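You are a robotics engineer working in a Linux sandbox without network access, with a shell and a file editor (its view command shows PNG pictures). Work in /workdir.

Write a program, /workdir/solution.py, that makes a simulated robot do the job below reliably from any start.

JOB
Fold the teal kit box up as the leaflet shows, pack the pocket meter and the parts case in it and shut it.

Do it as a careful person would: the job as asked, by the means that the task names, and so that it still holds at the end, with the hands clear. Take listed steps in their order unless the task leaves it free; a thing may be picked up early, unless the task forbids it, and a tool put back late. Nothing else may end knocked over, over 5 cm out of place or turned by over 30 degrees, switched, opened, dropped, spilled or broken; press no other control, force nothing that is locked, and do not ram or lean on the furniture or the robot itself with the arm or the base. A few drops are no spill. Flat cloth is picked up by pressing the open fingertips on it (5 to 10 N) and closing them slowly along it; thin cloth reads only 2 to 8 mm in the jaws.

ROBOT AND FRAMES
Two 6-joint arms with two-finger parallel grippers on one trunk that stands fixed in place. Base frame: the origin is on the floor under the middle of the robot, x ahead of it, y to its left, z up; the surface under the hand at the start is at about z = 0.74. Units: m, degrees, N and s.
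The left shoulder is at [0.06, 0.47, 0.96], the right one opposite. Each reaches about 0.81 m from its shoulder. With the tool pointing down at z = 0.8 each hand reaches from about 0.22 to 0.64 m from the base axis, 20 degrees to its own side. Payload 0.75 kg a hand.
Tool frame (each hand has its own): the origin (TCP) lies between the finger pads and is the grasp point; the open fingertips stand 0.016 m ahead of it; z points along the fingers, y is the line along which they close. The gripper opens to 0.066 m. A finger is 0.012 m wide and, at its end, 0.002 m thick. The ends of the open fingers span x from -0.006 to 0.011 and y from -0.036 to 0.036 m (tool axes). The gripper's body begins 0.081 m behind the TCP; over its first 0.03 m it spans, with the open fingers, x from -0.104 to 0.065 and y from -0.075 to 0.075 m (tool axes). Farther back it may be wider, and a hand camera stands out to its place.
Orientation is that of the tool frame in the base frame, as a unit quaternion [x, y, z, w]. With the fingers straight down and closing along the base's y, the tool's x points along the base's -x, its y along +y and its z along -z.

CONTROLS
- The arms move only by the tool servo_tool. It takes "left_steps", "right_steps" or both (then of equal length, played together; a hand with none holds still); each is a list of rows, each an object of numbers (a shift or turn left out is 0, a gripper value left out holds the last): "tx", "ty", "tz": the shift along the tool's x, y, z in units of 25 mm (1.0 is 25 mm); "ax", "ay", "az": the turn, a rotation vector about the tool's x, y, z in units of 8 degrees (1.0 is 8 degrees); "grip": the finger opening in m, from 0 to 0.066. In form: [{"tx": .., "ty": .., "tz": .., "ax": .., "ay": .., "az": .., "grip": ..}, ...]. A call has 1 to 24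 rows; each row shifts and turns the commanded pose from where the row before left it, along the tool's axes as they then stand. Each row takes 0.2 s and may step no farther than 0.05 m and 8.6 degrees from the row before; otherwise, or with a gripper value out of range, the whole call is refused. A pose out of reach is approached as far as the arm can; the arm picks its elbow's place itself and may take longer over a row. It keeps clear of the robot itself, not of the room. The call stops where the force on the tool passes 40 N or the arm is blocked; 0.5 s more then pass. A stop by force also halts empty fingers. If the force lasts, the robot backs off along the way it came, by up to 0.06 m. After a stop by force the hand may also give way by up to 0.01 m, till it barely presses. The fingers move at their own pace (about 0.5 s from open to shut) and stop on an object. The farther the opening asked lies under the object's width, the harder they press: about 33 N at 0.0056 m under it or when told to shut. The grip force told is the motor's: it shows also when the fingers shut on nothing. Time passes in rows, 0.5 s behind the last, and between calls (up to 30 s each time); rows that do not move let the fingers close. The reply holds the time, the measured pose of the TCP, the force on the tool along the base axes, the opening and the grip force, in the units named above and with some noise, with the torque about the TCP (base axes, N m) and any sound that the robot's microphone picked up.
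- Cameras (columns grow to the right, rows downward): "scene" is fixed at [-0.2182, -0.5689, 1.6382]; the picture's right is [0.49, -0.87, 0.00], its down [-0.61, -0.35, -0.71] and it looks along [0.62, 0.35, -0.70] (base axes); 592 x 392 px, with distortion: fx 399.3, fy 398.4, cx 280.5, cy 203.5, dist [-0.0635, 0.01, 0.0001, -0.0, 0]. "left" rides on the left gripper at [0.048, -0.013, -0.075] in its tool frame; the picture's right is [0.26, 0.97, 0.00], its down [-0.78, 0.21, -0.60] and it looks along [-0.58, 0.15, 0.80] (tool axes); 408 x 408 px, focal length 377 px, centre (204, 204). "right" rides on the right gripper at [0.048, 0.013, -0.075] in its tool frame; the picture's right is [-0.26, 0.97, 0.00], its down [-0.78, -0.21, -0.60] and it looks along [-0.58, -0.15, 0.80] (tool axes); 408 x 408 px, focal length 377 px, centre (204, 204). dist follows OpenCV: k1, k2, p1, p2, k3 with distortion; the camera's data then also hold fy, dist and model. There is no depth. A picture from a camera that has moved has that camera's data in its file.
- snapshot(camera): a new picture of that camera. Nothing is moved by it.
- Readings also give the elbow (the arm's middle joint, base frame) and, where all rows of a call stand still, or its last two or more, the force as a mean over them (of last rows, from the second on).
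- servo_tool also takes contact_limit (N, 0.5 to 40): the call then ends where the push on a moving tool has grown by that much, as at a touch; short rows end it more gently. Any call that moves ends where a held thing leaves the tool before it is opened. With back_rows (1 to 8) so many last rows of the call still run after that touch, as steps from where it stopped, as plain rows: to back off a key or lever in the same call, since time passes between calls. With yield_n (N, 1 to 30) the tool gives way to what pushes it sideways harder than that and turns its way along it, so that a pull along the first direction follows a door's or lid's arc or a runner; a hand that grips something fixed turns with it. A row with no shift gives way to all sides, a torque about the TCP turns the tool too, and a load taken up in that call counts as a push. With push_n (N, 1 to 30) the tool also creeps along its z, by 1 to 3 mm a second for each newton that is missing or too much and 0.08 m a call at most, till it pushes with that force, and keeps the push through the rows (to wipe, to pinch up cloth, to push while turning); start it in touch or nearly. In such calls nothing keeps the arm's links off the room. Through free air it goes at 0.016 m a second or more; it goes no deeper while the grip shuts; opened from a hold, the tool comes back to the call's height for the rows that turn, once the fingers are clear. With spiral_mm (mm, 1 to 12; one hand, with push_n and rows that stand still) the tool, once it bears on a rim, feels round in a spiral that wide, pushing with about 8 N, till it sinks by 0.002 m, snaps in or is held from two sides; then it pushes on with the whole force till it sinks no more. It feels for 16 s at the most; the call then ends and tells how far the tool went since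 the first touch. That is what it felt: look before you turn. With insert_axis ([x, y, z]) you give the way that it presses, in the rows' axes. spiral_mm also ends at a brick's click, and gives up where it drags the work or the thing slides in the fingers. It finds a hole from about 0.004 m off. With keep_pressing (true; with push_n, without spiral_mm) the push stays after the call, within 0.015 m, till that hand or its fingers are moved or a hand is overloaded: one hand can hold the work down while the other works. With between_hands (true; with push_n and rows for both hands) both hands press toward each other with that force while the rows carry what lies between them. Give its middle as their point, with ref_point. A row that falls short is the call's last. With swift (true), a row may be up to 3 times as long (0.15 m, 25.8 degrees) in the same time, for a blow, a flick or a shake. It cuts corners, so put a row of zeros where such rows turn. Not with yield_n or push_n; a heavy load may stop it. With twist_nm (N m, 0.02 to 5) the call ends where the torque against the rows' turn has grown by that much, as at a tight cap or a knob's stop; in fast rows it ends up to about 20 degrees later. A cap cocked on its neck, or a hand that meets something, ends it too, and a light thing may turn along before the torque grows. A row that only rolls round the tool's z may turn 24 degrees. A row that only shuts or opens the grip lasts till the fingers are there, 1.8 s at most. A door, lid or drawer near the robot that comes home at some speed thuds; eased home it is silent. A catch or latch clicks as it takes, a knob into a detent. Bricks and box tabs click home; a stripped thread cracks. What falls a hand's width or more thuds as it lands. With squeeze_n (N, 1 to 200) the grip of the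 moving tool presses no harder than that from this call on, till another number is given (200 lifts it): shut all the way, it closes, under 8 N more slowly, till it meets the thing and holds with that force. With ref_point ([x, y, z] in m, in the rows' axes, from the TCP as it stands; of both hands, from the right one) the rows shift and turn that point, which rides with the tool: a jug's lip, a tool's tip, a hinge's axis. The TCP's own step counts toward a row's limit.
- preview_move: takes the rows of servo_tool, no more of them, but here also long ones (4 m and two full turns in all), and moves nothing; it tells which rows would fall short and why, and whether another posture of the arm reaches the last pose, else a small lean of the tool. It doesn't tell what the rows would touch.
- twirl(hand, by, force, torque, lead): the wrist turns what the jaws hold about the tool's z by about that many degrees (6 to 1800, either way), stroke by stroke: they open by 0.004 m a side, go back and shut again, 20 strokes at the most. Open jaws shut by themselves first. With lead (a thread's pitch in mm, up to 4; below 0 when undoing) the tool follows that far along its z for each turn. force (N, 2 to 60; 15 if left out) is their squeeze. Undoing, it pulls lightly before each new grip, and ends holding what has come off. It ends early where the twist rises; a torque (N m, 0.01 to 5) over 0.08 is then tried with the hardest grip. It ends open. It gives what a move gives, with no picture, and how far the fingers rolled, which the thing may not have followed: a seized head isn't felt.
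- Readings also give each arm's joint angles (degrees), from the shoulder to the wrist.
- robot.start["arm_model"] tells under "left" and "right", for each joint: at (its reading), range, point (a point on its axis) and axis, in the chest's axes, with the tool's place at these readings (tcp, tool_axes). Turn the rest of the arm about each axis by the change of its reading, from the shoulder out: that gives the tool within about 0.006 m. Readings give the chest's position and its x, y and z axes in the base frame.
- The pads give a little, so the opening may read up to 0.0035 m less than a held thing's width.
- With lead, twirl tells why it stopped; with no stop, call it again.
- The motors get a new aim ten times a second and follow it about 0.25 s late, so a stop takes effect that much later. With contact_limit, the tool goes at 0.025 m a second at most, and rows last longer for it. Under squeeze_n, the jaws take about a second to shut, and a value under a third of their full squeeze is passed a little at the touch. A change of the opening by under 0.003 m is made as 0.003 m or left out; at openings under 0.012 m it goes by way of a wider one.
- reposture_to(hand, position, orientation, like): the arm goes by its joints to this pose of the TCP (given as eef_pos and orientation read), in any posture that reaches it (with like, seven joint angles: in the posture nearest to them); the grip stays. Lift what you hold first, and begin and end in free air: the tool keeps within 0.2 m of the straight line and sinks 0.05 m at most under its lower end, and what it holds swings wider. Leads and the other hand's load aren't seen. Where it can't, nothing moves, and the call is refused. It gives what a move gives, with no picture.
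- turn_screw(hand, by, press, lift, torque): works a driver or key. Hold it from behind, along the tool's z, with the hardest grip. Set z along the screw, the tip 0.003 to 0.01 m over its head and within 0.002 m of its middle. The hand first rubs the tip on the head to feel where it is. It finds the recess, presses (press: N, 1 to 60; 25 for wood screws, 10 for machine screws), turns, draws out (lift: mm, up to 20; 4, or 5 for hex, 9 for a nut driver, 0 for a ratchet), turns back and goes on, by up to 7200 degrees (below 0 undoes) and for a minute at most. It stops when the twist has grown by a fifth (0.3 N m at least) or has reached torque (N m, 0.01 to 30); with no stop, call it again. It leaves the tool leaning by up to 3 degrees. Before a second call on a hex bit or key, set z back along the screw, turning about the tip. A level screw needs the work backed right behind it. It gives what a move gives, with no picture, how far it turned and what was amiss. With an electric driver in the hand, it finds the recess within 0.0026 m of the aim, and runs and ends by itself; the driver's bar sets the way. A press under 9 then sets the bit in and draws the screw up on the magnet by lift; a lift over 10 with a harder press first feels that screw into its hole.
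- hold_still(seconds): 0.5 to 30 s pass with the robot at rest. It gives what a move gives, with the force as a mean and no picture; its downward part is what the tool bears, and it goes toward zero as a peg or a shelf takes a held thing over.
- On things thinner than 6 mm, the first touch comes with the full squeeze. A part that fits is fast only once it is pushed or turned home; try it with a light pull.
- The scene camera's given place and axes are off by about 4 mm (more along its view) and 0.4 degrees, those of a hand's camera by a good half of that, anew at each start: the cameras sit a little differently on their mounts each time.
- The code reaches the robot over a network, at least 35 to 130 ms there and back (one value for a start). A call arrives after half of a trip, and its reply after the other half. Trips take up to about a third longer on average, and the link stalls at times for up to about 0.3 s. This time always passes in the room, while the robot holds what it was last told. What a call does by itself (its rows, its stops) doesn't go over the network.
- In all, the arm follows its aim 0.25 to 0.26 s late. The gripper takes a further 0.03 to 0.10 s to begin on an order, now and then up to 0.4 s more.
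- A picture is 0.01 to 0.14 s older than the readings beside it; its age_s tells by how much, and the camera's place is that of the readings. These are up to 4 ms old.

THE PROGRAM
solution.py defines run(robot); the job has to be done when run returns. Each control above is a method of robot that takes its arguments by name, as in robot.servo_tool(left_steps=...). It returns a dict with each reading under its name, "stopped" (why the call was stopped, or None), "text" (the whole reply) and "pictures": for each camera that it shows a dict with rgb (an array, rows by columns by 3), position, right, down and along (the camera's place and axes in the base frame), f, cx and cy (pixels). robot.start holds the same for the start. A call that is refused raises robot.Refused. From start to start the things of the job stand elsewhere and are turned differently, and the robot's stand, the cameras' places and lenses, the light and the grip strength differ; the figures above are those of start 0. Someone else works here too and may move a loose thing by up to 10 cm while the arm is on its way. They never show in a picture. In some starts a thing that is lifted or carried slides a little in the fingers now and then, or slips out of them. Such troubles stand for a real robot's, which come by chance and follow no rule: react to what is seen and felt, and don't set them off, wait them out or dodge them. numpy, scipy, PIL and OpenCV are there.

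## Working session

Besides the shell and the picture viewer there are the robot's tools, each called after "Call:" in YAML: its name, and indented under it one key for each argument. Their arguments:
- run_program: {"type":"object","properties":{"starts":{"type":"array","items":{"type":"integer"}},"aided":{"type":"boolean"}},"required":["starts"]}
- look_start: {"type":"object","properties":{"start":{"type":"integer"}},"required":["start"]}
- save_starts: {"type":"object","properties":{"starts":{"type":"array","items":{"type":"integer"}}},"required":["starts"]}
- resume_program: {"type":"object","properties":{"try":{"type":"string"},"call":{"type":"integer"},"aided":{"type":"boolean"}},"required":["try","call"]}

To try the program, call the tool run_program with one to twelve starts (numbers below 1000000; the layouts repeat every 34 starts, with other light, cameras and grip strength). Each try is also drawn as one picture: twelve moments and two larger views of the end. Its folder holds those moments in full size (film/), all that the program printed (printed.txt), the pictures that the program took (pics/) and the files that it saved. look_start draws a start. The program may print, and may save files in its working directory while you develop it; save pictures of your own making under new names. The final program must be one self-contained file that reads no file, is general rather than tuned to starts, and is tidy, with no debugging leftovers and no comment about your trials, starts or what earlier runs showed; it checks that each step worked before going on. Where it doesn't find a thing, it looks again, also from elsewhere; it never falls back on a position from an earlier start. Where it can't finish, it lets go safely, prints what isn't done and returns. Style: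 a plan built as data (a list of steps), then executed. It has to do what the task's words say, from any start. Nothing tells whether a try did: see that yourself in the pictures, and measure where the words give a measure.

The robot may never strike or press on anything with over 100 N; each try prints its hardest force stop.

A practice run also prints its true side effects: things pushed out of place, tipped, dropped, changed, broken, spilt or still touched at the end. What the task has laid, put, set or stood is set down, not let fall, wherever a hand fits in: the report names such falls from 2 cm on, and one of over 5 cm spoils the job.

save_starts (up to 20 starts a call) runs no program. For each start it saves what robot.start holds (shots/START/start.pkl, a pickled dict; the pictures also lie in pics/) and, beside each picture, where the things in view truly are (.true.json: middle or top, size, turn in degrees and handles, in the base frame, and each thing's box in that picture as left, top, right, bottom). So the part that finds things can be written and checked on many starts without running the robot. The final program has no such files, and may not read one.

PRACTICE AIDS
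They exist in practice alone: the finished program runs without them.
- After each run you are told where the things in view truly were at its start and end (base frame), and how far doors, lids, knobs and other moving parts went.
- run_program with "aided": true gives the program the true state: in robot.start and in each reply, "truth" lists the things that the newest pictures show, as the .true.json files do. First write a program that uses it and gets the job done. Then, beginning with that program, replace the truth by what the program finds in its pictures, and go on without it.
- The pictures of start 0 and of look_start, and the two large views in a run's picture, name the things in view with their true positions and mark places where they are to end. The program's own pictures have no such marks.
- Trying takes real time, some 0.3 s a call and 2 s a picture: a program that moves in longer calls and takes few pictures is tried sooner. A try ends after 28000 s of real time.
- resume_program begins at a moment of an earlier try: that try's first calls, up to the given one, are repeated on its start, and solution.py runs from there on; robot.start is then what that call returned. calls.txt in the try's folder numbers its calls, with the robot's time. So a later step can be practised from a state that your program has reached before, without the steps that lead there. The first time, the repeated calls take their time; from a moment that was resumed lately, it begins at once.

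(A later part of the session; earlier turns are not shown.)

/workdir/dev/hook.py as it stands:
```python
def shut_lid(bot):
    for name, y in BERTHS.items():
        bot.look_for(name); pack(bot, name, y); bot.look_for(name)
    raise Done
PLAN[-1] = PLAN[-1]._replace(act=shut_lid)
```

View /workdir/view/a.png

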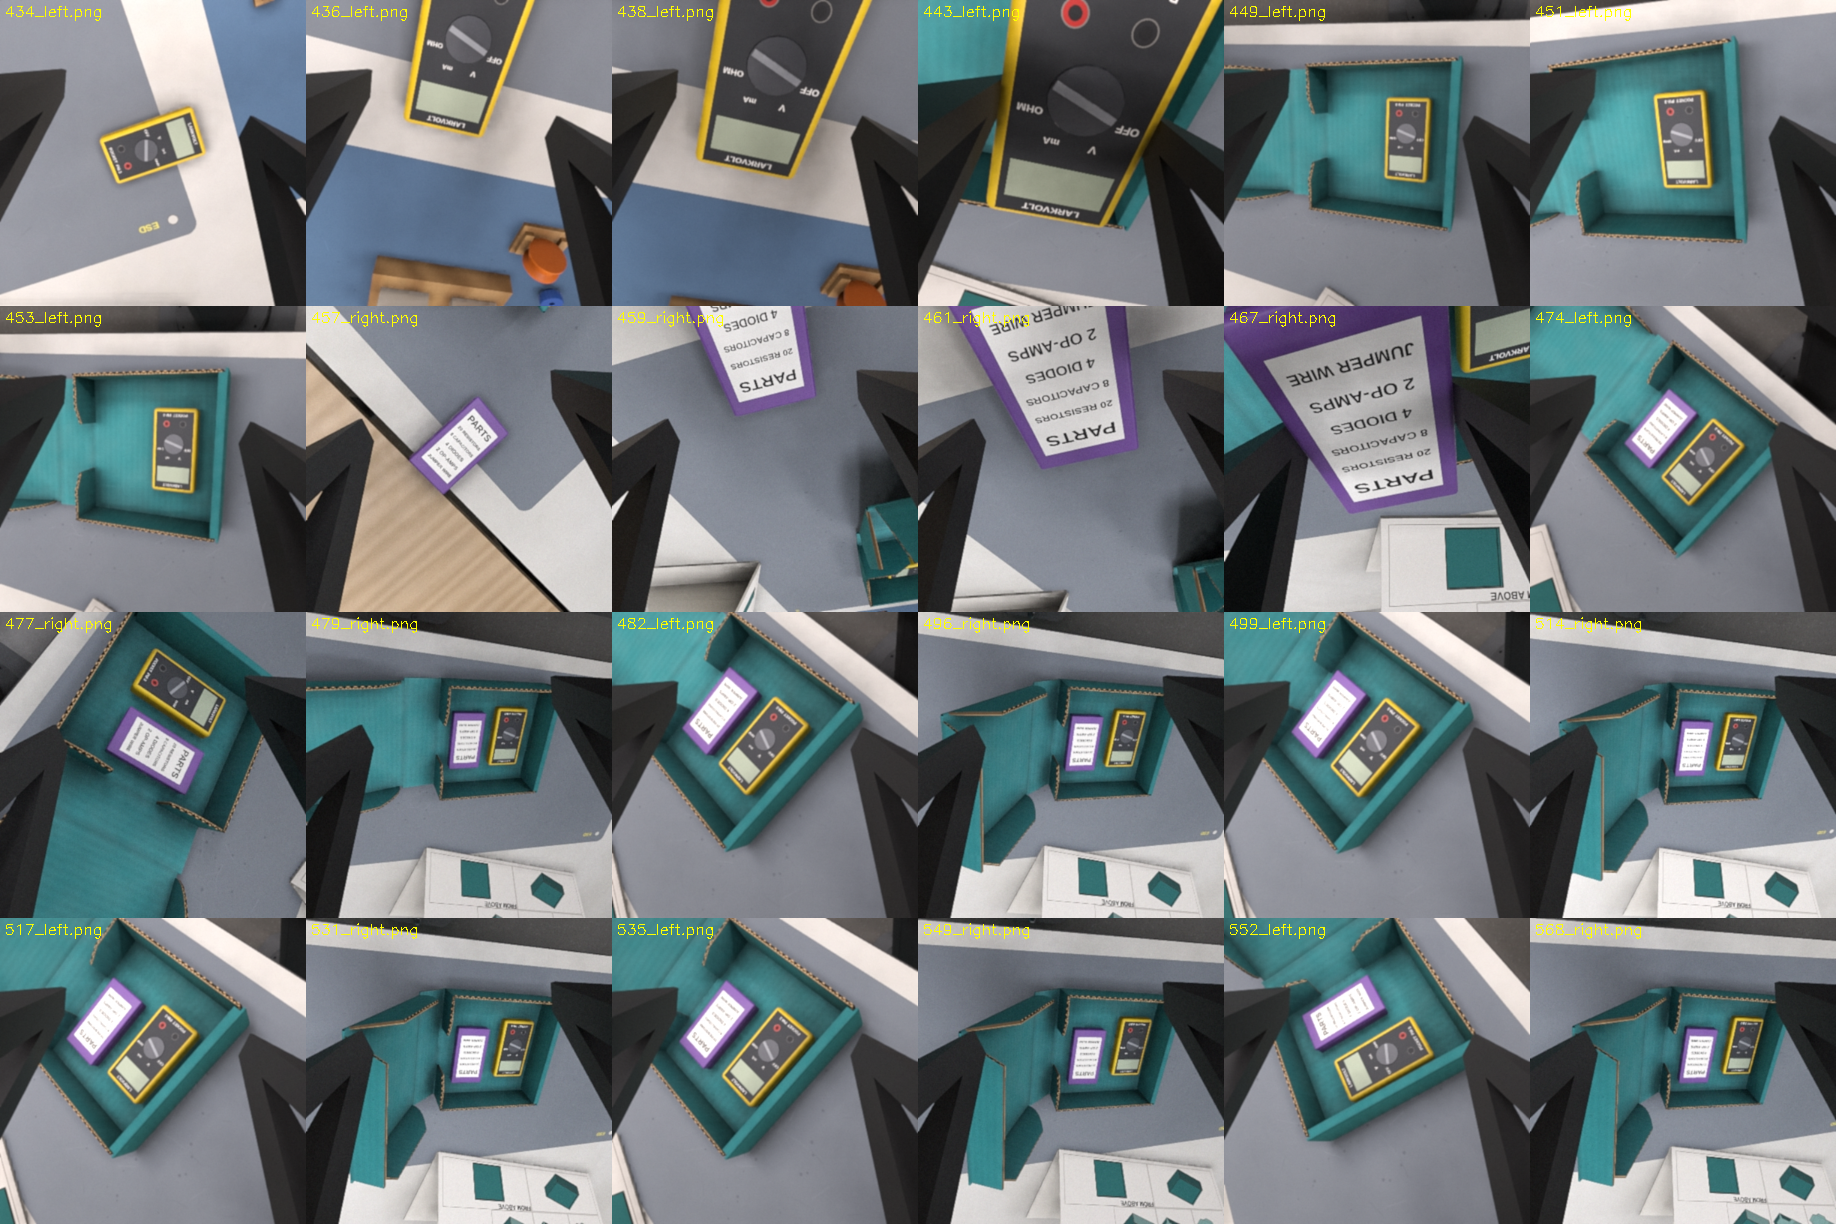

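```bash
cd /workdir; ./mont -c 2 -s 2 078_start22 pics/428_right.png pics/479_right.png pics/496_right.png pics/499_left.png; sed -n 415,445p runs/078_start22/calls.txt | tr '\n' ';'; echo; cat dev/debug.py; cat mk res s; ls dev
```

```text
4 (1632, 1632, 3)
415 1179.5 s servo_tool;416 1179.6 s snapshot;417 1182.1 s servo_tool;418 1183.1 s servo_tool;419 1184.4 s servo_tool;420 1186.4 s servo_tool;421 1190.5 s servo_tool;422 1194.7 s servo_tool;423 1194.8 s snapshot;424 1199.2 s servo_tool;425 1203.5 s servo_tool;426 1203.6 s snapshot;427 1206.6 s servo_tool;428 1206.7 s snapshot;429 1210.8 s servo_tool;430 1215.1 s servo_tool;431 1215.2 s snapshot;432 1218.4 s servo_tool;433 1219.8 s servo_tool;434 1224.5 s servo_tool;435 1226.9 s servo_tool;436 1232.4 s servo_tool;437 1236.7 s servo_tool;438 1239.2 s servo_tool;439 1242.4 s servo_tool;440 1243.2 s reposture_to;441 1248.7 s servo_tool;442 1249.5 s reposture_to;443 1254.6 s servo_tool;444 1254.7 s snapshot;445 1258.4 s servo_tool;


# ================================================================ DEV LAYER
import pickle, os, sys, time, traceback, builtins
np.set_printoptions(precision=3, suppress=True, linewidth=200)
OUT = open('out.txt', 'w'); VERB = open('verb.txt', 'w'); LOOKS = []; STATES = []; G = {}
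OPT = eval(open('/workdir/dev/opt.txt').read()) if os.path.exists('/workdir/dev/opt.txt') else {}
def say(*a): builtins.print(*a, file=OUT, flush=True); builtins.print(*a, file=VERB, flush=True)
def print(*a): say('   !!', ' '.join(map(str, a))[:130])
TN = {'far side': 'left side', 'near side': 'right side', 'far wing': 'left lid wing', 'near wing': 'right lid wing', 'flap': 'lid flap'}
for s_, t_ in (('far', 'left'), ('near', 'right')):
    for e_ in ('front', 'back'): TN[f'{s_} {e_} ear'] = f'{t_} {e_} ear'
SHORT = {n: ''.join(w[0] for w in n.split()) for n in NAMES[1:] if not n.startswith('tab')}; SHORT.update({'lid': 'lid', 'flap': 'fl', 'far wing': 'fwg', 'near wing': 'nwg'})
fm = lambda v, k=1000, d=1: '[%s]' % ' '.join('%.*f' % (d, x) for x in np.asarray(v, float) * k)
class Proxy:
    def __init__(s, robot):
        s.r = robot; s.start = robot.start; s.Refused = robot.Refused; s.n = 0; s.truth = {}; s.fresh = set(); s.t = robot.start['t']; s.note(robot.start)
    def note(s, r):
        s.t = r.get('t', s.t)
        if 'truth' in r: s.fresh = set()
        for t in r.get('truth', []): n = t['name'].replace('teal kit box ', ''); s.truth[n] = t; s.fresh.add(n)
        if 'left_eef_pos' in r: s.last = r
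        extra = [l for l in r['text'].split('\n') if not l.startswith(('left_', 'right_', 'chest', 't:', 'taken')) and 'joints allow' not in l and 'stops so far' not in l]
        if extra and s.n: say('   >>', f'#{s.n}', ' / '.join(extra)[:150])
    def __getattr__(s, name):
        f = getattr(s.r, name)
        def call(**kw):
            r = f(**kw); s.n += 1; s.note(r)
            if name == 'snapshot': s.data = r['pictures'][kw['camera']]
            return r
        return call
    def angles(s): return {n: s.truth[TN.get(n, n)]['now'] for n in SHORT if TN.get(n, n) in s.fresh}
    def box(s):
        t = s.truth.get('teal kit box')
        return None if t is None else np.r_[t['centre'][:2], (t['yaw'] + 360) % 360 - 180]
def compare(bot):
    p = bot.robot; b = p.box(); a = p.angles(); c = bot.card
    o = 'pose %s %.1f' % (fm(c.state[:2], d=0), c.yaw)
    if b is not None: o += ' err %s %.1f' % (fm(c.state[:2] - b[:2]), c.yaw - b[2])
    return o + ' ' + ' '.join('%s=%.0f' % (SHORT[n], c[n]) + ('/%.0f' % a[n] if n in a and abs(a[n] - c[n]) > 1.5 else '' if n in a else '?') for n in SHORT if abs(c[n]) > 2.5 or abs(a.get(n, 0)) > 2.5)
_play = Mover.play
def play(self, paths, *a, **kw):
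    try: _play(self, paths, *a, **kw)
    finally:
        p = self.robot; caller = [f.name for f in traceback.extract_stack()[:-1] if f.name not in ('run', 'play', '<lambda>', 'wrapped')][-2:]
        for h, ways in paths.items():
            arm = self.arms[h]; B = self.card.axes
            builtins.print(f'#{p.n} {p.t:.0f}s {"/".join(caller)} {h[0]} tip', fm((arm.tip - self.card.centre) @ B), 'err', fm((arm.tip - ways[-1].tip) @ B), 'F', fm(np.array(p.last[h + '_contact_force']) @ B, 1, 0),
                           'w%.1f' % (arm.width * 1000), 'q', fm(arm.q, 1, 0), '|', p.box(), ' '.join('%s=%.0f' % (SHORT[n], v) for n, v in p.angles().items() if abs(v) > 1.5), file=VERB, flush=True)
Mover.play = play
_track = track
def track(picture, error, card, scans):
    t = time.process_time(); s = _track(picture, error, card, scans); p = G['bot'].robot
    LOOKS.append(dict(kind='track', n=p.n, step=G['step'], data=p.data, hand=picture.hand, q=picture.q, error=error, card=card.state, scans=scans, result=s.card.state, box=p.box(), angles=p.angles()))
    G['seen'] = '#%d %.2f' % (p.n, s.share)
    if not s.share > 0.79: say('   poor track', G['seen'])
    return s
_look = Worker.look
def look(self, view, scans=()): _look(self, view, scans); say('   look', G.get('seen', ''), compare(self))
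_snapshot = Worker.snapshot
def snapshot(self, hand=None):
    pic = _snapshot(self, hand); p = self.robot
    LOOKS.append(dict(kind='snap', n=p.n, step=G['step'], data=p.data, hand=hand, q=pic.q, error=hand and self.arms[hand].error, card=self.card.state, box=p.box(), angles=p.angles(), truth=dict(p.truth)))
    return pic
Worker.snapshot = snapshot
_calibrate = calibrate
def calibrate(views, card, mounts):
    r = _calibrate(views, card, mounts); say('   calibrate', len(views), fm(r[2], 1)); return r
_survey = Worker.survey
def survey(self):
    _survey(self); say('   survey', compare(self))
    for h, arm in self.arms.items(): say('     ', h, fm(arm.error[:6], 1), fm(arm.error[6:12]), fm(arm.error[12:], 1))
_look_for = Worker.look_for
def look_for(self, name):
    _look_for(self, name); t = self.robot.truth.get(name); e = self.items[name]
    say('   found', name, f'#{self.robot.n}', fm(e[:2], d=0), '%.0f' % e[2], *(() if t is None else ('err', fm(e[:2] - t['centre'][:2]), '%.0f' % ((e[2] - t['yaw'] + 90) % 180 - 90), 'z', t['centre'][2], 'tilt', t.get('tilt'))))
def swap(f):
    for old, new in ((_look, look), (_look_for, look_for), (_survey, survey)):
        if f is old: return new
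        for cell in getattr(f, '__closure__', None) or ():
            if cell.cell_contents is old: cell.cell_contents = new
    return f
Worker.look, Worker.look_for, Worker.survey = look, look_for, survey
_fly = Mover.route
def route(self, hand, goal):
    r = _fly(self, hand, goal)
    if r[0] < -0.004: builtins.print('   tight route', hand, round(r[0] * 1000), file=VERB)
    return r
Mover.route = route
def state(bot): return dict(arms={h: dict(vars(a), hold=a.hold and tuple(a.hold)) for h, a in bot.arms.items()}, card=bot.card.state, items=dict(bot.items), clicks=bot.clicks, presses=bot.presses, calibrated=bot.calibrated, mounts={h: tuple(m) for h, m in bot.mounts.items()})
def mark(bot, what):
    STATES.append(pickle.dumps(dict(index=G['index'], n=bot.robot.n, t=bot.robot.t, what=what, truth=bot.robot.truth, **state(bot))))
class Done(BaseException): pass
_perform = perform
def perform(bot, step):
    G['index'] = i = PLAN.index(step); G['step'] = step.text; G['bot'] = bot
    if i < G.get('from', 0): return True
    if i > OPT.get('until', 99): raise Done
    if G.pop('load', None):
        st = G['st']; bot.card = Card(st['card']); bot.items = st['items']; bot.clicks = st['clicks']; bot.presses = st.get('presses', 0); bot.calibrated = st['calibrated']; bot.mounts = {h: Camera(*m) for h, m in st['mounts'].items()}
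        for h, a in bot.arms.items(): vars(a).update(st['arms'][h]); a.hold = a.hold and Hold(*a.hold); a.sure = st['arms'][h].get('sure', h not in st.get('unsure', ()))
        bot.robot.n = st['n']; bot.robot.truth = {**st['truth'], **bot.robot.truth}
    say(f'{i} #{bot.robot.n} {bot.robot.t:.0f}s {step.text}'); mark(bot, 'start')
    def act(bot): say(f'   act #{bot.robot.n}'); mark(bot, 'act'); step.act(bot)
    return _perform(bot, step._replace(look=swap(step.look), act=act))
exec(open('/workdir/dev/hook.py').read() if OPT.get('hook') else '')
_run = run
def run(robot):
    if robot.start['t'] > 0:
        k = int(os.getcwd().split('start')[-1]); G['st'] = st = pickle.load(open(f'/workdir/dev/resume{k}.pkl', 'rb')); G['from'] = OPT.get('from', st['index']); G['load'] = True
        global Picture
        _init = Worker.__init__
        def init(self, robot): Mover.__init__(self, robot); self.seen = set(); self.whites = {c: [] for c in ("left", "right", "scene")}
        Worker.__init__ = init
    p = Proxy(robot); t = time.time()
    try: _run(p)
    except Done: pass
    except Exception: say(traceback.format_exc())
    finally:
        say(f'end #{p.n} {p.t:.0f}s real {time.time() - t:.0f}s cpu {time.process_time():.0f}s')
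        pickle.dump(LOOKS, open('looks.pkl', 'wb')); pickle.dump(STATES, open('states.pkl', 'wb'))
#!/bin/bash
# mk [clean]: build solution.py, with the debug layer unless clean
cd /workdir; cat src/[a-j]_*.py > solution.py
[ "$1" = clean ] || cat dev/debug.py >> solution.py
python3 -c "import ast;ast.parse(open('solution.py').read())"; wc -l solution.py
#!/usr/bin/env python3
# res RUN_startK CALL : prepare resuming at that call
import sys,pickle
d='/workdir/runs/'+sys.argv[1]
st=[s for s in map(pickle.loads,pickle.load(open(d+'/states.pkl','rb'))) if s['n']==int(sys.argv[2])][-1]
pickle.dump(st,open('/workdir/dev/resume%s.pkl'%d.split('start')[-1],'wb')); print(st['index'],st['what'],st['t'])
#!/bin/bash
# s [run] : short summary of each start: repeated acts, troubles, end
d=$(ls -d /workdir/runs/*_start* | sort | tail -1); n=${1:-$(basename $d | cut -d_ -f1)}
for x in /workdir/runs/${n}_start${2:-*}; do echo "== $(basename $x)"; python3 - $x/out.txt <<'P'
import sys,re
steps=[];rep=[]
for l in open(sys.argv[1]):
    l=l.rstrip()
    if re.match(r'\d+ #',l): steps.append([l.split()[0],0])
    elif l.startswith('   act'): steps[-1][1]+=1
    elif l.startswith(('   !!','   >>','end','Trace')) or 'Error' in l or 'poor' in l: rep.append(f'  [{steps[-1][0]}] '+l.strip()[:135])
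print('  acts',' '.join(f'{a}:{b}' for a,b in steps if b>1)); print('\n'.join(rep))
P
done; date
an1.py
an2.py
an3.py
an4.py
an5.py
an6.py
an7.py
an8.py
base0.py
calm.py
cmpwhite.py
debug.py
ed.py
exp.py
fake.py
fing.py
fit0.py
fit1.pkl
fit1.py
hook.py
inhand.py
inhand2.py
kp.py
kp2.py
kp3.py
lib.py
maps.py
mkgrasp.py
motion.py
ortho.py
patch.py
patch2.py
patch3.py
patch4.py
patch5.py
pnp.pkl
pnp.py
prim.py
prim_old.py
resume.pkl
resume11.pkl
resume13.pkl
resume36.pkl
resume49.pkl
resume5.pkl
shots.py
t1.py
t2.py
t3.py
t4.py
t5.py
t6.py
t7.py
t8.py
t_all.py
t_reg.py
t_scene.py
t_track.py
wls.py
```

View /workdir/view/a.png

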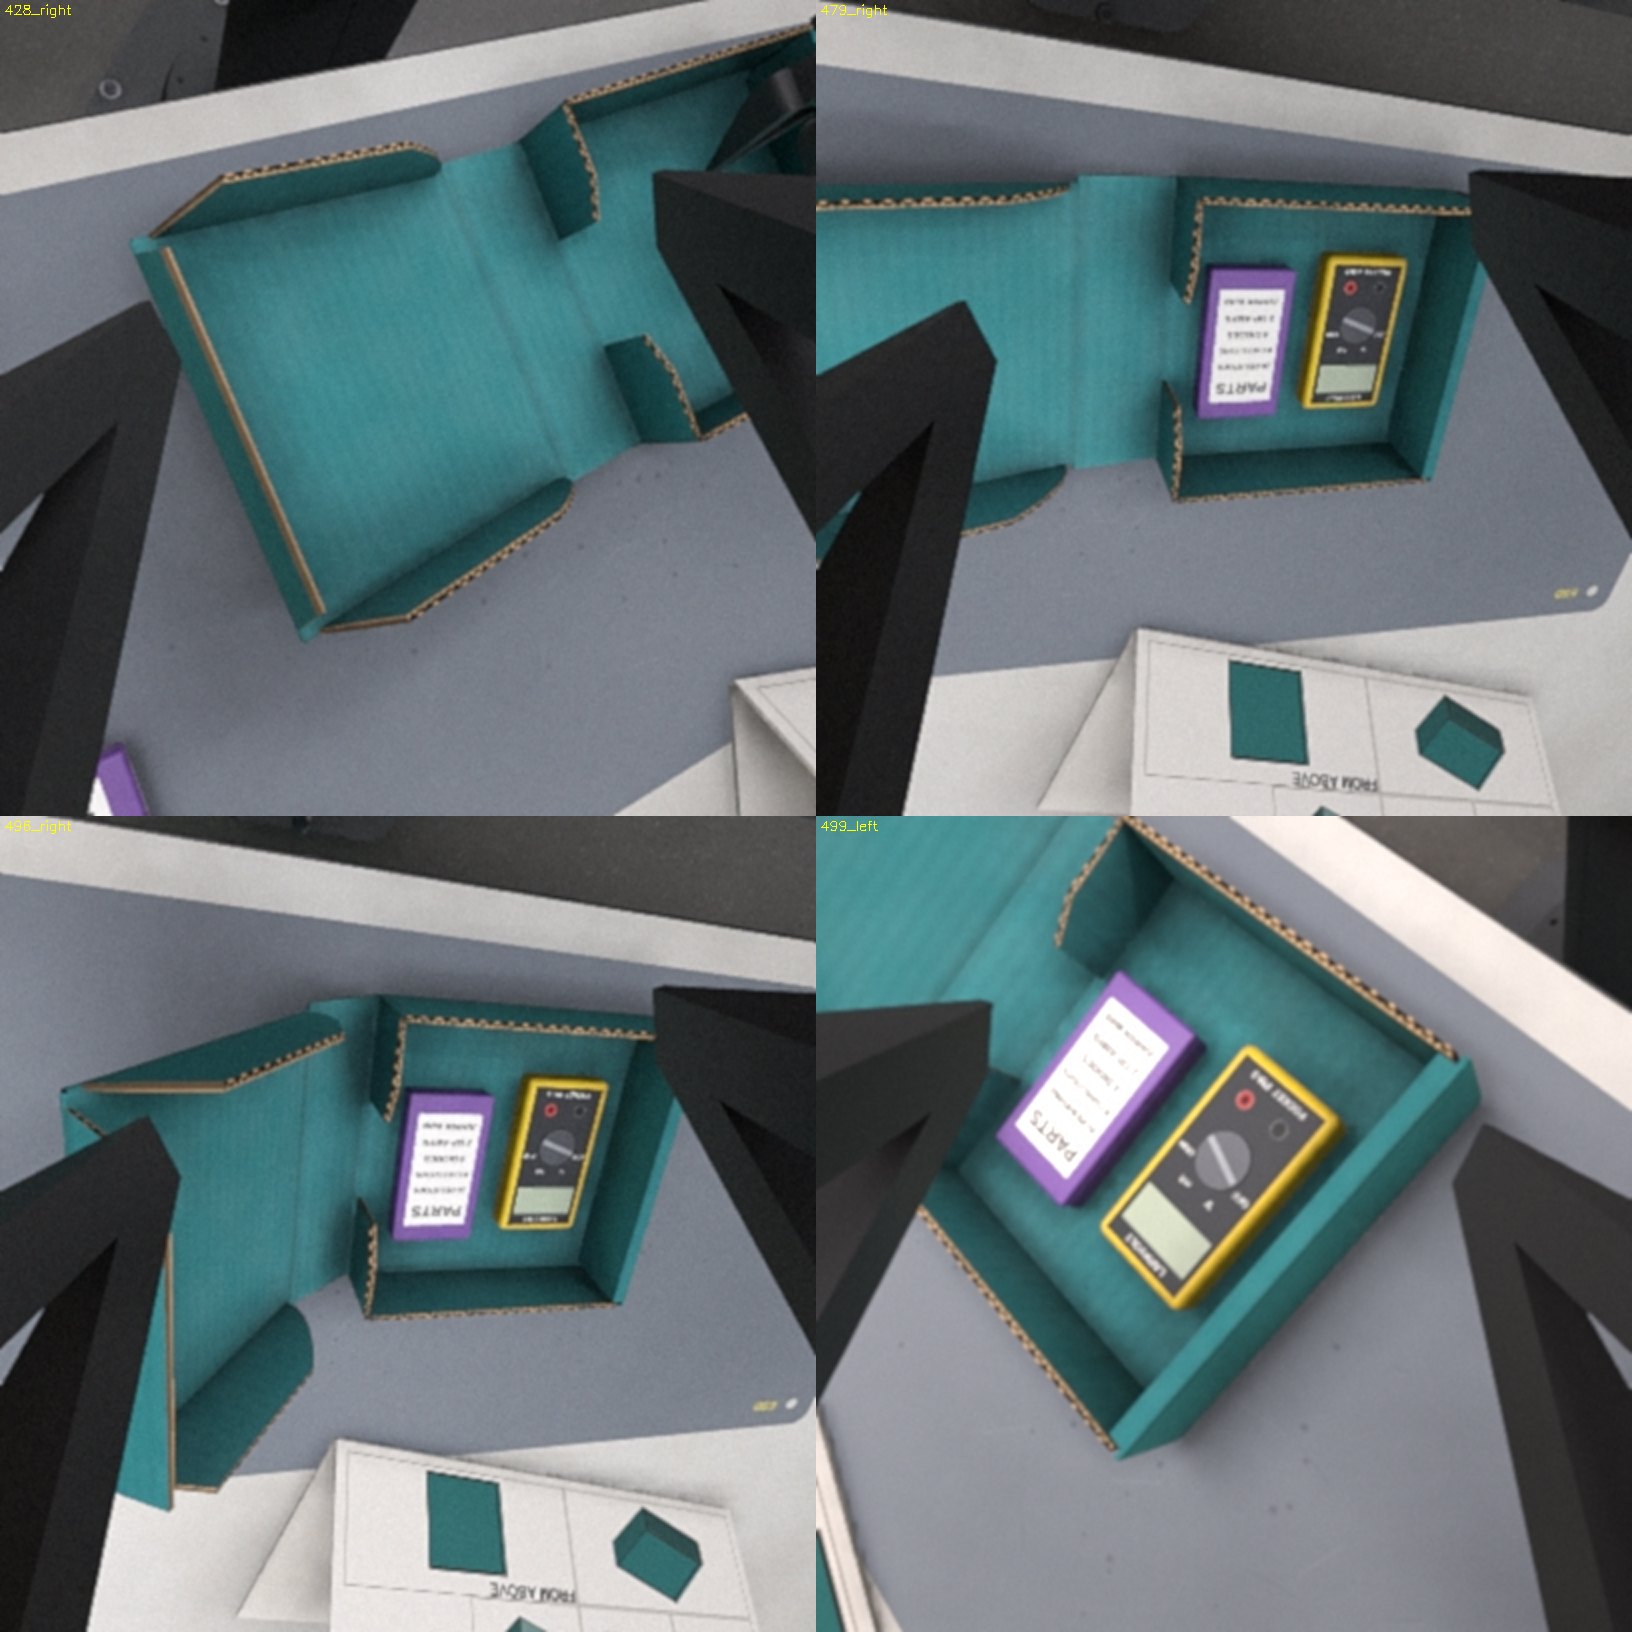

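```bash
cd /workdir; cat src/f_bot.py src/b_card.py
```

```text
# ---------------------------------------------------------------- moving
# The joints are soft: each command leads its joint by the sag, the friction and the wanted force.

SAG = np.array([0, -1.5, -0.95, -9.6, -4.3, -46])           # degrees per kg m
STIFFNESS = np.array([2.0, 4.3, 4.3, 0.4, 0.65, 0.15])      # N m per degree
FRICTION = np.array([0.18, 0.53, 0.55, 0.17, 0.31, 0.24])   # degrees
FRICTION_PER_LOAD = np.array([0, 0.5, 0, 0.3, 0, 0])
JOINT_STEP = np.array([3, 3, 4, 6, 5, 7])                   # degrees per row in free air
JOINT_LOW = np.array([-100, -70, 32, -160, 18, -168])
JOINT_HIGH = np.array([100, 68, 168, 160, 120, 168])
OPEN = 0.066
NO_FORCE = np.zeros(3)

# One row of a path: the fingers' ends, the tool's axes, the opening, a force and where in the tool it acts.
Way = namedtuple('Way', 'tip axes grip force at', defaults=(NO_FORCE, np.zeros(3)))


def between(start, end, step=0.02):
    """Ways along a straight line, the start left out."""
    swivel = turn_of(start.axes.T @ end.axes)
    count = int(max(1, np.ceil(np.linalg.norm(end.tip - start.tip) / step - 1e-6), np.ceil(np.linalg.norm(swivel) / 5 - 1e-6)))
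    return [end._replace(tip=start.tip + (end.tip - start.tip) * t, axes=start.axes @ turn(swivel * t))
            for t in np.arange(1, count + 1) / count]


def through(ways, step=0.02):
    return [ways[0]] + [way for start, end in zip(ways, ways[1:]) for way in between(start, end, step)]


def shifted(way, shift, **changes):
    return way._replace(tip=way.tip + shift, **changes)


def either_way_round(ways):
    """The same path with the fingers as given and swapped."""
    return [ways, [way._replace(axes=way.axes * (-1, -1, 1), at=way.at * (-1, -1, 1)) for way in ways]]


def on_corner(way):
    """The way that has the lowest corner of the fingers' ends where their middle was."""
    return shifted(way, way.axes[:, 0] * 0.005 * np.clip(way.axes[2, 0] * 8, -1, 1))


def gap_to_leaflet(balls):
    """Distance from the space behind the blank where the leaflet leans."""
    x, y, z, radius = balls.T
    return (np.maximum(0.535 + 0.33 * (z - TABLE) - x, abs(y) - 0.25) - radius).min()


def strain(qs):
    """A cost for postures that are stretched or have a straight or much rolled wrist."""
    return max(0, 55 - qs[:, 2].min()) / 2e3 + max(0, 35 - qs[:, 4].min()) / 2e3 + abs(qs[:, 5]).max() / 4e4


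class Arm:
    """One arm's readings, calibration and last commands."""

    def __init__(self, hand, reply):
        self.hand, self.error = hand, np.zeros(len(ERROR_SIGMA))
        self.q, self.width = read_joints(reply, hand), reply[hand + '_gripper_width']
        self.goal, self.grip = self.q, OPEN
        self.commanded = self.resting       # the pose that the next row starts from
        self.sure = False                   # whether that is known, or only estimated
        self.relaxed = None                 # command without the lead for friction
        self.bias = np.zeros((2, 6))        # further lead that was learnt for rising and falling joints
        self.hold, self.pressing = None, 0  # how it holds the card, and how hard it bears down
        self.load = None                    # spheres in the tool frame that cover what is carried

    @property
    def tip(self):
        return true_tool(self.hand, self.q, self.error)[0]

    @property
    def way(self):
        return Way(*true_tool(self.hand, self.goal, self.error), self.grip)

    @property
    def resting(self):
        """The command under which the arm would stay where it is, bearing only its own weight."""
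        return forward(self.hand, self.q + SAG * gravity(self.hand, self.q))[:2]

    def hull(self, q=None, width=None):
        q = self.q if q is None else q
        balls = hull(self.hand, q + self.error[:6], self.width if width is None else width)
        if self.load is None:
            return balls
        tip, axes = true_tool(self.hand, q, self.error)
        return np.r_[balls, np.c_[tip + self.load[:, :3] @ axes.T, self.load[:, 3]]]

    def joints(self, way):
        q = inverse(self.hand, way.tip - way.axes @ TIP - self.error[6:9], way.axes)
        if q is None:
            raise Trouble(f'a place is out of the {self.hand} arm\'s reach')
        return q - self.error[:6]

    def commands(self, qs, ways):
        """Poses to command so that the joints pass through qs with the ways' forces; and who moved last."""
        poses, reached, heading, travel = [], self.q, np.zeros(6), np.zeros(6)
        for q, way in zip(qs, ways):
            change = q - reached
            now = np.sign(change) * (abs(change) > 0.04) * (self.hold is None)
            travel = np.where(now * heading < 0, 0, travel) + abs(change * now)
            heading, reached = now, np.where(now != 0, q, reached)
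            tcp, axes, joint_axes, points = forward(self.hand, q)
            sag = SAG * gravity(self.hand, q)
            load = sag + np.cross(joint_axes, tcp + axes @ (TIP + way.at) - points) @ way.force / STIFFNESS
            friction = heading * (FRICTION + FRICTION_PER_LOAD * np.maximum(abs(load), abs(sag)))
            bias = np.select([heading > 0, heading < 0], self.bias, self.bias.mean(0))
            poses.append(forward(self.hand, q + load + friction + bias)[:2])
        self.relaxed = forward(self.hand, q + load + self.bias.mean(0))[:2]
        return poses, heading * (travel > 0.5)


class Mover:
    """Both arms, with what they must keep clear of."""

    def __init__(self, robot):
        self.robot = robot
        self.arms = {hand: Arm(hand, robot.start) for hand in HANDS}
        self.card = Card(np.r_[0.42, 0.02, 0, np.zeros(len(NAMES))])
        self.clicks = self.presses = 0      # heard and made since the front was rolled

    def read(self, reply):
        for hand, arm in self.arms.items():
            arm.q, arm.width = read_joints(reply, hand), reply[hand + '_gripper_width']
        self.clicks += sum(line.count('click') for line in reply['text'].split('\n') if line.startswith('heard'))

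    def wait(self, seconds):
        self.read(self.robot.hold_still(seconds=seconds))

    def resync(self, hand):
        """Give an arm whose command is only estimated one that is known, where it stands."""
        arm = self.arms[hand]
        if not arm.sure:
            tcp, axes = arm.resting
            self.read(self.robot.reposture_to(hand=hand, position=tcp.tolist(),
                                              orientation=Rotation.from_matrix(axes).as_quat().tolist()))
            arm.commanded, arm.sure, arm.goal, arm.relaxed = (tcp, axes), True, arm.q, None

    def send(self, poses, grips, options):
        """Play commanded poses as rows, in as few calls as can be."""
        done, total = 0, len(next(iter(poses.values())))
        while done < total:
            rows, sources = {hand: [] for hand in poses}, []
            while done < total:
                moves = {hand: (poses[hand][done][0] - self.arms[hand].commanded[0],
                                turn_of(self.arms[hand].commanded[1].T @ poses[hand][done][1])) for hand in poses}
                parts = int(np.ceil(max(max(np.linalg.norm(shift) / 0.048, np.linalg.norm(swivel) / 8.4, 1e-3)
                                        for shift, swivel in moves.values())))
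                if sources and len(sources) + parts > 24:
                    break
                for hand, (shift, swivel) in moves.items():
                    for part in range(parts):
                        axes = self.arms[hand].commanded[1] @ turn(swivel * part / parts)
                        values = np.r_[shift @ axes / 0.025, swivel / 8] / parts
                        rows[hand].append(dict(zip(('tx', 'ty', 'tz', 'ax', 'ay', 'az'), values.tolist()),
                                               grip=float(np.clip(grips[hand][done], 0, OPEN))))
                    self.arms[hand].commanded = poses[hand][done]
                sources += [done] * parts
                done += 1
            reply = self.robot.servo_tool(**{hand + '_steps': steps for hand, steps in rows.items()}, **options)
            self.read(reply)
            for hand, arm in self.arms.items():
                if reply['stopped'] or f'{hand} hand out of reach' in reply['text']:
                    arm.commanded, arm.sure = arm.resting, False
            if reply['stopped']:
                row = re.search(r'row (\d+)', reply['text'])
                if 'left the tool' not in reply['stopped'] or not row:
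                    raise Trouble('the move was stopped: ' + reply['stopped'])
                done = min(sources[int(row.group(1)) - 1] + 1, total - 1)

    def play(self, paths, joints=None, learn=False, **options):
        """Move one or both hands along equally long paths."""
        joints = joints or {hand: [self.arms[hand].joints(way) for way in ways] for hand, ways in paths.items()}
        count = len(next(iter(paths.values())))
        poses, headings, grips = {}, {}, {}
        for hand, arm in self.arms.items():
            if hand in paths:
                poses[hand], headings[hand] = arm.commands(joints[hand], paths[hand])
                grips[hand] = [way.grip for way in paths[hand]]
                arm.goal, arm.grip = joints[hand][-1], grips[hand][-1]
            elif arm.relaxed is not None and not options:
                poses[hand], grips[hand], arm.relaxed = [arm.relaxed] * count, [arm.grip] * count, None
        self.send(poses, grips, options)
        for hand, heading in headings.items():
            arm = self.arms[hand]
            if learn and arm.sure:
                arm.bias += 0.6 * np.clip(arm.goal - arm.q, -1, 1) * np.array([heading > 0, heading < 0])

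    def run(self, hand, ways, share=0.0, **options):
        """Move one hand along ways; the hand that holds the card leans against a share of their force."""
        ways = either_way_round(ways)[int(ways[0].axes[:, 1] @ self.arms[hand].way.axes[:, 1] < 0)]
        paths, holder = {hand: ways}, self.arms[OTHER[hand]]
        if share and holder.hold:
            paths[holder.hand] = [holder.way._replace(force=-share * way.force * (1, 1, 0) - UP * holder.pressing) for way in ways]
        self.play(paths, **options)

    def move(self, hand, way, step=0.02, **options):
        self.run(hand, between(self.arms[hand].way, way, step), **options)

    def clearance(self, hand, qs, widths, card=False):
        """Least distance from the other arm, the stand, the leaflet, the joints' limits and, if asked, the card."""
        arm, other = self.arms[hand], self.arms[OTHER[hand]].hull()
        points = self.card.points(EDGE_PANEL[::3], EDGE_POINT[::3])
        raised = np.c_[points, np.full(len(points), 0.012)]
        least = np.inf
        for q, width in zip(qs, np.broadcast_to(widths, len(qs))):
            balls = arm.hull(q, width)
            least = min(least, gap(balls, other) - 0.008, gap_to_stand(balls) - 0.004, (gap_to_leaflet(balls) + 0.02) / 2,
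                        np.minimum(q - JOINT_LOW, JOINT_HIGH - q).min() / 1000)
            if card:
                least = min(least, gap(balls, raised), (balls[:, 2] - balls[:, 3]).min() - TABLE - 0.025)
        return least

    def choose(self, hand, options, card=False, cost=strain, thin=2, jump=100, first=0.0):
        """The path with the most room; of roomy ones the cheapest, with a bonus for coming first."""
        scored = []
        for rank, ways in enumerate(options):
            try:
                qs = np.array([self.arms[hand].joints(way) for way in ways])
            except Trouble:
                continue
            if len(qs) == 1 or abs(np.diff(qs, axis=0)).max() < jump:
                checked = [*range(0, len(qs) - 1, max(1, thin)), -1]
                room = self.clearance(hand, qs[checked], [ways[k].grip for k in checked], card)
                scored.append((min(room, 0.015) - cost(qs) - first * rank, room, ways))
        if not scored or max(room for _, room, _ in scored) < -0.02:
            raise Trouble(f'the {hand} hand has no room for a move')
        return max(scored, key=lambda entry: entry[0])[2]

    def route(self, hand, goal):
        """Joint angles through free air to a way, and their clearance beyond that of the two ends."""
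        arm = self.arms[hand]
        ends = [arm.q, arm.joints(goal)]
        needed = min(0, self.clearance(hand, ends, [arm.width, goal.grip], True))
        best = -np.inf, None
        for back, aside, up in ((0, 0, 0), (0, 0, 4), (5, 0, 3), (0, 0, 10), (1, 6, 4), (6, 0, 9), (2, 12, 6), (1, 6, 16), (4, 20, 10)):
            detour = np.array([-back, aside * SIDE[hand], up]) / 100
            try:
                stops = [arm.joints(shifted(way, detour)) for way in (arm.way, goal) if up]
            except Trouble:
                continue
            stops = [ends[0], *stops, ends[1]]
            qs = [q for a, b in zip(stops, stops[1:])
                  for q in np.linspace(a, b, int(max(abs(b - a) / JOINT_STEP)) + 2)[1:]]
            room = self.clearance(hand, qs, goal.grip, True) - needed
            if room > best[0] + 0.002:
                best = room, qs
            if room > -0.001:
                break
        return best

    def fly(self, hand, goal):
        """Go through free air; the other hand makes room if it holds nothing."""
        self.release(hand)
        self.resync(hand)
        room, qs = self.route(hand, goal)
        if room < -0.004 and not self.arms[OTHER[hand]].hold and not np.array_equal(goal.tip, HOME[hand].tip):
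            self.home(OTHER[hand])
            room, qs = self.route(hand, goal)
        if room < -0.025:
            raise Trouble(f'the {hand} hand has no free way')
        self.play({hand: [goal] * len(qs)}, {hand: qs}, learn=True)
        self.resync(hand)

    def home(self, hand):
        if np.linalg.norm(self.arms[hand].tip - HOME[hand].tip) > 0.02:
            self.fly(hand, HOME[hand])

    def rise(self, hand, height=0.07):
        way = self.arms[hand].way
        self.run(hand, between(way, shifted(way, UP * 0.01), 0.005) + between(shifted(way, UP * 0.01), shifted(way, UP * height)))

    def approach(self, hand, ways, offset, first=0.0):
        """Come to the start of a path from a point beside it, with the fingers the better way round for all of it."""
        start = self.choose(hand, either_way_round(ways), first=first)[0]._replace(force=NO_FORCE)
        self.fly(hand, shifted(start, offset))
        self.move(hand, start, 0.012, learn=True)

    def press_on(self, hand, way, force):
        """Set the lowest corner of the fingers' ends on a point and bear down."""
        way = on_corner(way)
        self.fly(hand, shifted(way, UP * 0.07))
        self.move(hand, shifted(way, UP * 0.008), 0.008, learn=True)
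        self.run(hand, [shifted(way, UP * z / 1000, force=-UP * force * share)
                        for z, share in ((5, 0), (2, 0), (0, 0), (-0.7, 0.3), (-1.4, 0.6), (-2, 0.9))])
        if abs(self.arms[hand].tip[2] - way.tip[2]) > 0.008:
            raise Trouble(f'the {hand} hand has missed its place on the card')

    def release(self, hand):
        arm = self.arms[hand]
        if arm.hold:
            arm.hold = None
            self.rise(hand, 0.08)

    def withdraw(self):
        """After a stop: let go and draw both hands up."""
        for hand, arm in sorted(self.arms.items(), key=lambda pair: pair[1].hold is not None):
            arm.goal, arm.hold, arm.relaxed = arm.q, None, None
            if arm.tip[2] > TABLE + 0.16:
                continue
            try:
                way = arm.way._replace(grip=min(OPEN, arm.width + 0.015))
                back = shifted(way, -way.axes[:, 2] * 0.03)
                self.run(hand, [way] * 3 + through([way, back, shifted(back, UP * max(0.02, TABLE + 0.11 - back.tip[2]))], 0.01))
            except Trouble as trouble:
                print(f'the {hand} hand could not draw back: {trouble}')


HOME = {hand: Way(np.array([0.33, 0.33 * SIDE[hand], 0.92]), tool(-40 * SIDE[hand], 10), OPEN) for hand in HANDS}


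# ---------------------------------------------------------------- the card
# Box frame: origin under the middle of the base, Y toward the front wall, X away from the robot.

Panel = namedtuple('Panel', 'parent crease outward outline')
HALF_CARD = 1.5
FAR, NEAR = 1, -1
FRONT, BACK = 1, -1


def side_name(side):
    return 'far side' if side == FAR else 'near side'


def ear_name(side, end):
    return ('far ' if side == FAR else 'near ') + ('front ear' if end == FRONT else 'back ear')


def wing_name(side):
    return 'far wing' if side == FAR else 'near wing'


def cut_panels():
    """The panels of the flat blank, each after the one that it hangs on."""
    def strip(parent, y0, half0, y1, half1):
        outline = [(-half0, y0), (half0, y0), (half1, y1), (-half1, y1)]
        return Panel(parent, (0, y0), (0, np.sign(y1 - y0)), np.array(outline, float))

    panels = {'base': strip(None, -86.5, 86.5, 86.5, 86.5),
              'front wall': strip('base', 86.5, 88, 135.7, 88),
              'wall top': strip('front wall', 135.7, 84.5, 142.4, 84.5),
              'inner wall': strip('wall top', 142.4, 84, 189.1, 81),
              'back wall': strip('base', -86.5, 86.5, -135.6, 86.5),
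              'lid': strip('back wall', -135.6, 82, -298.7, 82),
              'flap': strip('lid', -298.7, 77, -339.1, 65.3)}
    wall = np.array([(86.5, -83.3), (135.4, -83.3), (135.4, 83.3), (86.5, 83.3)])
    wing = np.array([(82, -141.5), (91, -143), (101, -150.7), (106, -157), (122.9, -187), (122.9, -275.7), (82, -292)])
    tab = np.array([(32, 189.1), (65, 189.1), (65, 192.2), (32, 192.2)])
    for side in (FAR, NEAR):
        panels[side_name(side)] = Panel('base', (side * 86.5, 0), (side, 0), wall * (side, 1))
        panels[wing_name(side)] = Panel('lid', (side * 82, 0), (side, 0), wing * (side, 1))
        panels[f'tab {side}'] = Panel('inner wall', (0, 189.1), (0, 1), tab * (side, 1))
        for end, tip in ((FRONT, 142.8), (BACK, 139.7)):
            ear = np.array([(89.5, 83.3), (133.7, 83.3), (133.7, tip - 18.8), (123.5, tip), (89.5, tip)])
            panels[ear_name(side, end)] = Panel(side_name(side), (0, end * 83.3), (0, end), ear * (side, end))
    return panels


PANELS = cut_panels()
NAMES = list(PANELS)
SLOTS = [np.array([(30, 77.4), (66, 77.4), (66, 82), (30, 82)]) * (side, 1) for side in (FAR, NEAR)]


def sides_of(outline):
    """Starts, ends and outward normals of the sides of a convex outline."""
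    ends = np.roll(outline, -1, axis=0)
    normals = unit(ends - outline)[:, ::-1] * (1, -1)
    return outline, ends, normals * np.sign(((outline - outline.mean(0)) * normals).sum(1))[:, None]


SIDES = [sides_of(panel.outline) for panel in PANELS.values()]


def depth_in(index, points):
    """How far flat points lie inside a panel; negative outside it."""
    starts, _, normals = SIDES[index]
    return ((starts * normals).sum(1) - points @ normals.T).min(1)


def on_blank(points):
    return np.max([depth_in(i, points) for i in range(len(NAMES))], axis=0) >= 0


def sample_edges(spacing=5):
    """Points along all panel outlines: their panel, place, outward normal and whether the card is cut there."""
    outlines = [(i, sides, 1) for i, sides in enumerate(SIDES)] + [(0, sides_of(slot), -1) for slot in SLOTS]
    rows = []
    for index, sides, sign in outlines:
        for start, end, normal in zip(*sides):
            count = int(np.linalg.norm(end - start) / spacing)
            rows += [(index, *(start + (end - start) * (k + 0.5) / count), *(normal * sign), sign) for k in range(count)]
    rows = np.array(rows)
    points, normals = rows[:, 1:3], rows[:, 3:5]
    return rows[:, 0].astype(int), points, normals, ~on_blank(points + normals * 0.5) | (rows[:, 5] < 0)


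def sample_faces(spacing=12):
    """Points well inside the panels: their panel and place."""
    grid = np.mgrid[-132:133:spacing, -336:190:spacing].reshape(2, -1).T.astype(float)
    inside = np.array([depth_in(i, grid) for i in range(len(NAMES))])
    keep = inside.max(0) > 4
    return inside.argmax(0)[keep], grid[keep]


EDGE_PANEL, EDGE_POINT, EDGE_NORMAL, EDGE_CUT = sample_edges()
FACE_PANEL, FACE_POINT = sample_faces()


class Card:
    """The blank's state: x, y and yaw of its base, then the angle of each panel's crease."""

    def __init__(self, state):
        self.state = np.array(state, float)
        self.centre, self.yaw = np.array([*self.state[:2], TABLE]), self.state[2]
        self.axes = rot_z(self.yaw)
        self.x, self.y = self.axes[:, 0], self.axes[:, 1]
        turns, shifts = [self.axes], [self.at(0, 0, HALF_CARD)]
        for name in NAMES[1:]:
            parent, crease, outward, _ = PANELS[name]
            crease, k = np.array([*crease, 0]) / 1000, NAMES.index(parent)
            turns.append(turns[k] @ turn(np.array([outward[1], -outward[0], 0]) * self[name]))
            shifts.append(shifts[k] + (turns[k] - turns[-1]) @ crease)
        self.turns, self.shifts = np.array(turns), np.array(shifts)

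    def __getitem__(self, name):
        return self.state[3 + NAMES.index(name)]

    def bent(self, angles):
        """The same card with some creases at other angles."""
        state = self.state.copy()
        for name, angle in angles.items():
            state[3 + NAMES.index(name)] = angle
        return Card(state)

    def placed(self, pose):
        """The same card at another x, y and yaw."""
        return Card(np.r_[pose, self.state[3:]])

    def at(self, x, y, z=0.0):
        """Base-frame place of a point of the box frame."""
        return self.centre + self.axes @ np.array([x, y, z]) / 1000

    def vectors(self, panels, flat):
        return np.einsum('nij,nj->ni', self.turns[panels, :, :2], flat)

    def points(self, panels, flat, lift=0.0):
        """Base-frame places of points of the flat blank, lifted off their panel's middle plane."""
        return self.shifts[panels] + (self.vectors(panels, flat) + self.turns[panels, :, 2] * np.reshape(lift, (-1, 1))) / 1000

    def behind(self, eye, points, own):
        """How far beyond each point the ray from the eye first meets another panel (negative: before it)."""
        rays = points - eye
        first = np.full(len(points), np.inf)
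        for i, (axes, shift) in enumerate(zip(self.turns, self.shifts)):
            origin, way = (eye - shift) @ axes, rays @ axes
            reach = -origin[2] / np.where(abs(way[:, 2]) < 1e-9, 1e-9, way[:, 2])
            hit = (reach > 0) & (own != i) & (depth_in(i, (origin[:2] + way[:, :2] * reach[:, None]) * 1000) > 0)
            first = np.where(hit, np.minimum(first, reach), first)
        return (first - 1) * np.linalg.norm(rays, axis=1)

    def facing(self, eye, panels, flat):
        """Cosine between each point's panel normal and its way to the eye."""
        return (unit(eye - self.points(panels, flat)) * self.turns[panels, :, 2]).sum(1)

    def visible_edges(self, eye):
        """Edge samples where the eye sees a teal face end, and that face's lift."""
        facing = self.facing(eye, EDGE_PANEL, EDGE_POINT)
        lift = HALF_CARD * np.sign(facing)
        inner = self.points(EDGE_PANEL, EDGE_POINT - EDGE_NORMAL * 2, lift)
        outer = self.points(EDGE_PANEL, EDGE_POINT + EDGE_NORMAL * 2.5)
        ends_seen = EDGE_CUT & ((unit(eye - outer) * self.vectors(EDGE_PANEL, EDGE_NORMAL)).sum(1) > 0.35)
        beyond = self.behind(eye, outer, EDGE_PANEL)
        clear = (abs(facing) > 0.12) & (self.behind(eye, inner, EDGE_PANEL) > 0)
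        seen = np.flatnonzero(clear & (np.isinf(beyond) | (ends_seen & (beyond > 0.008))))
        return seen, lift[seen]

    def visible_faces(self, eye):
        """Places of the face samples that the eye sees, and their panels."""
        points = self.points(FACE_PANEL, FACE_POINT, HALF_CARD * np.sign(self.facing(eye, FACE_PANEL, FACE_POINT)))
        seen = self.behind(eye, points, FACE_PANEL) > 0
        return points[seen], FACE_PANEL[seen]
```

```bash
cd /workdir; ls dev/opt.txt 2>/dev/null; ./mk
```

```text
1930 solution.py
```

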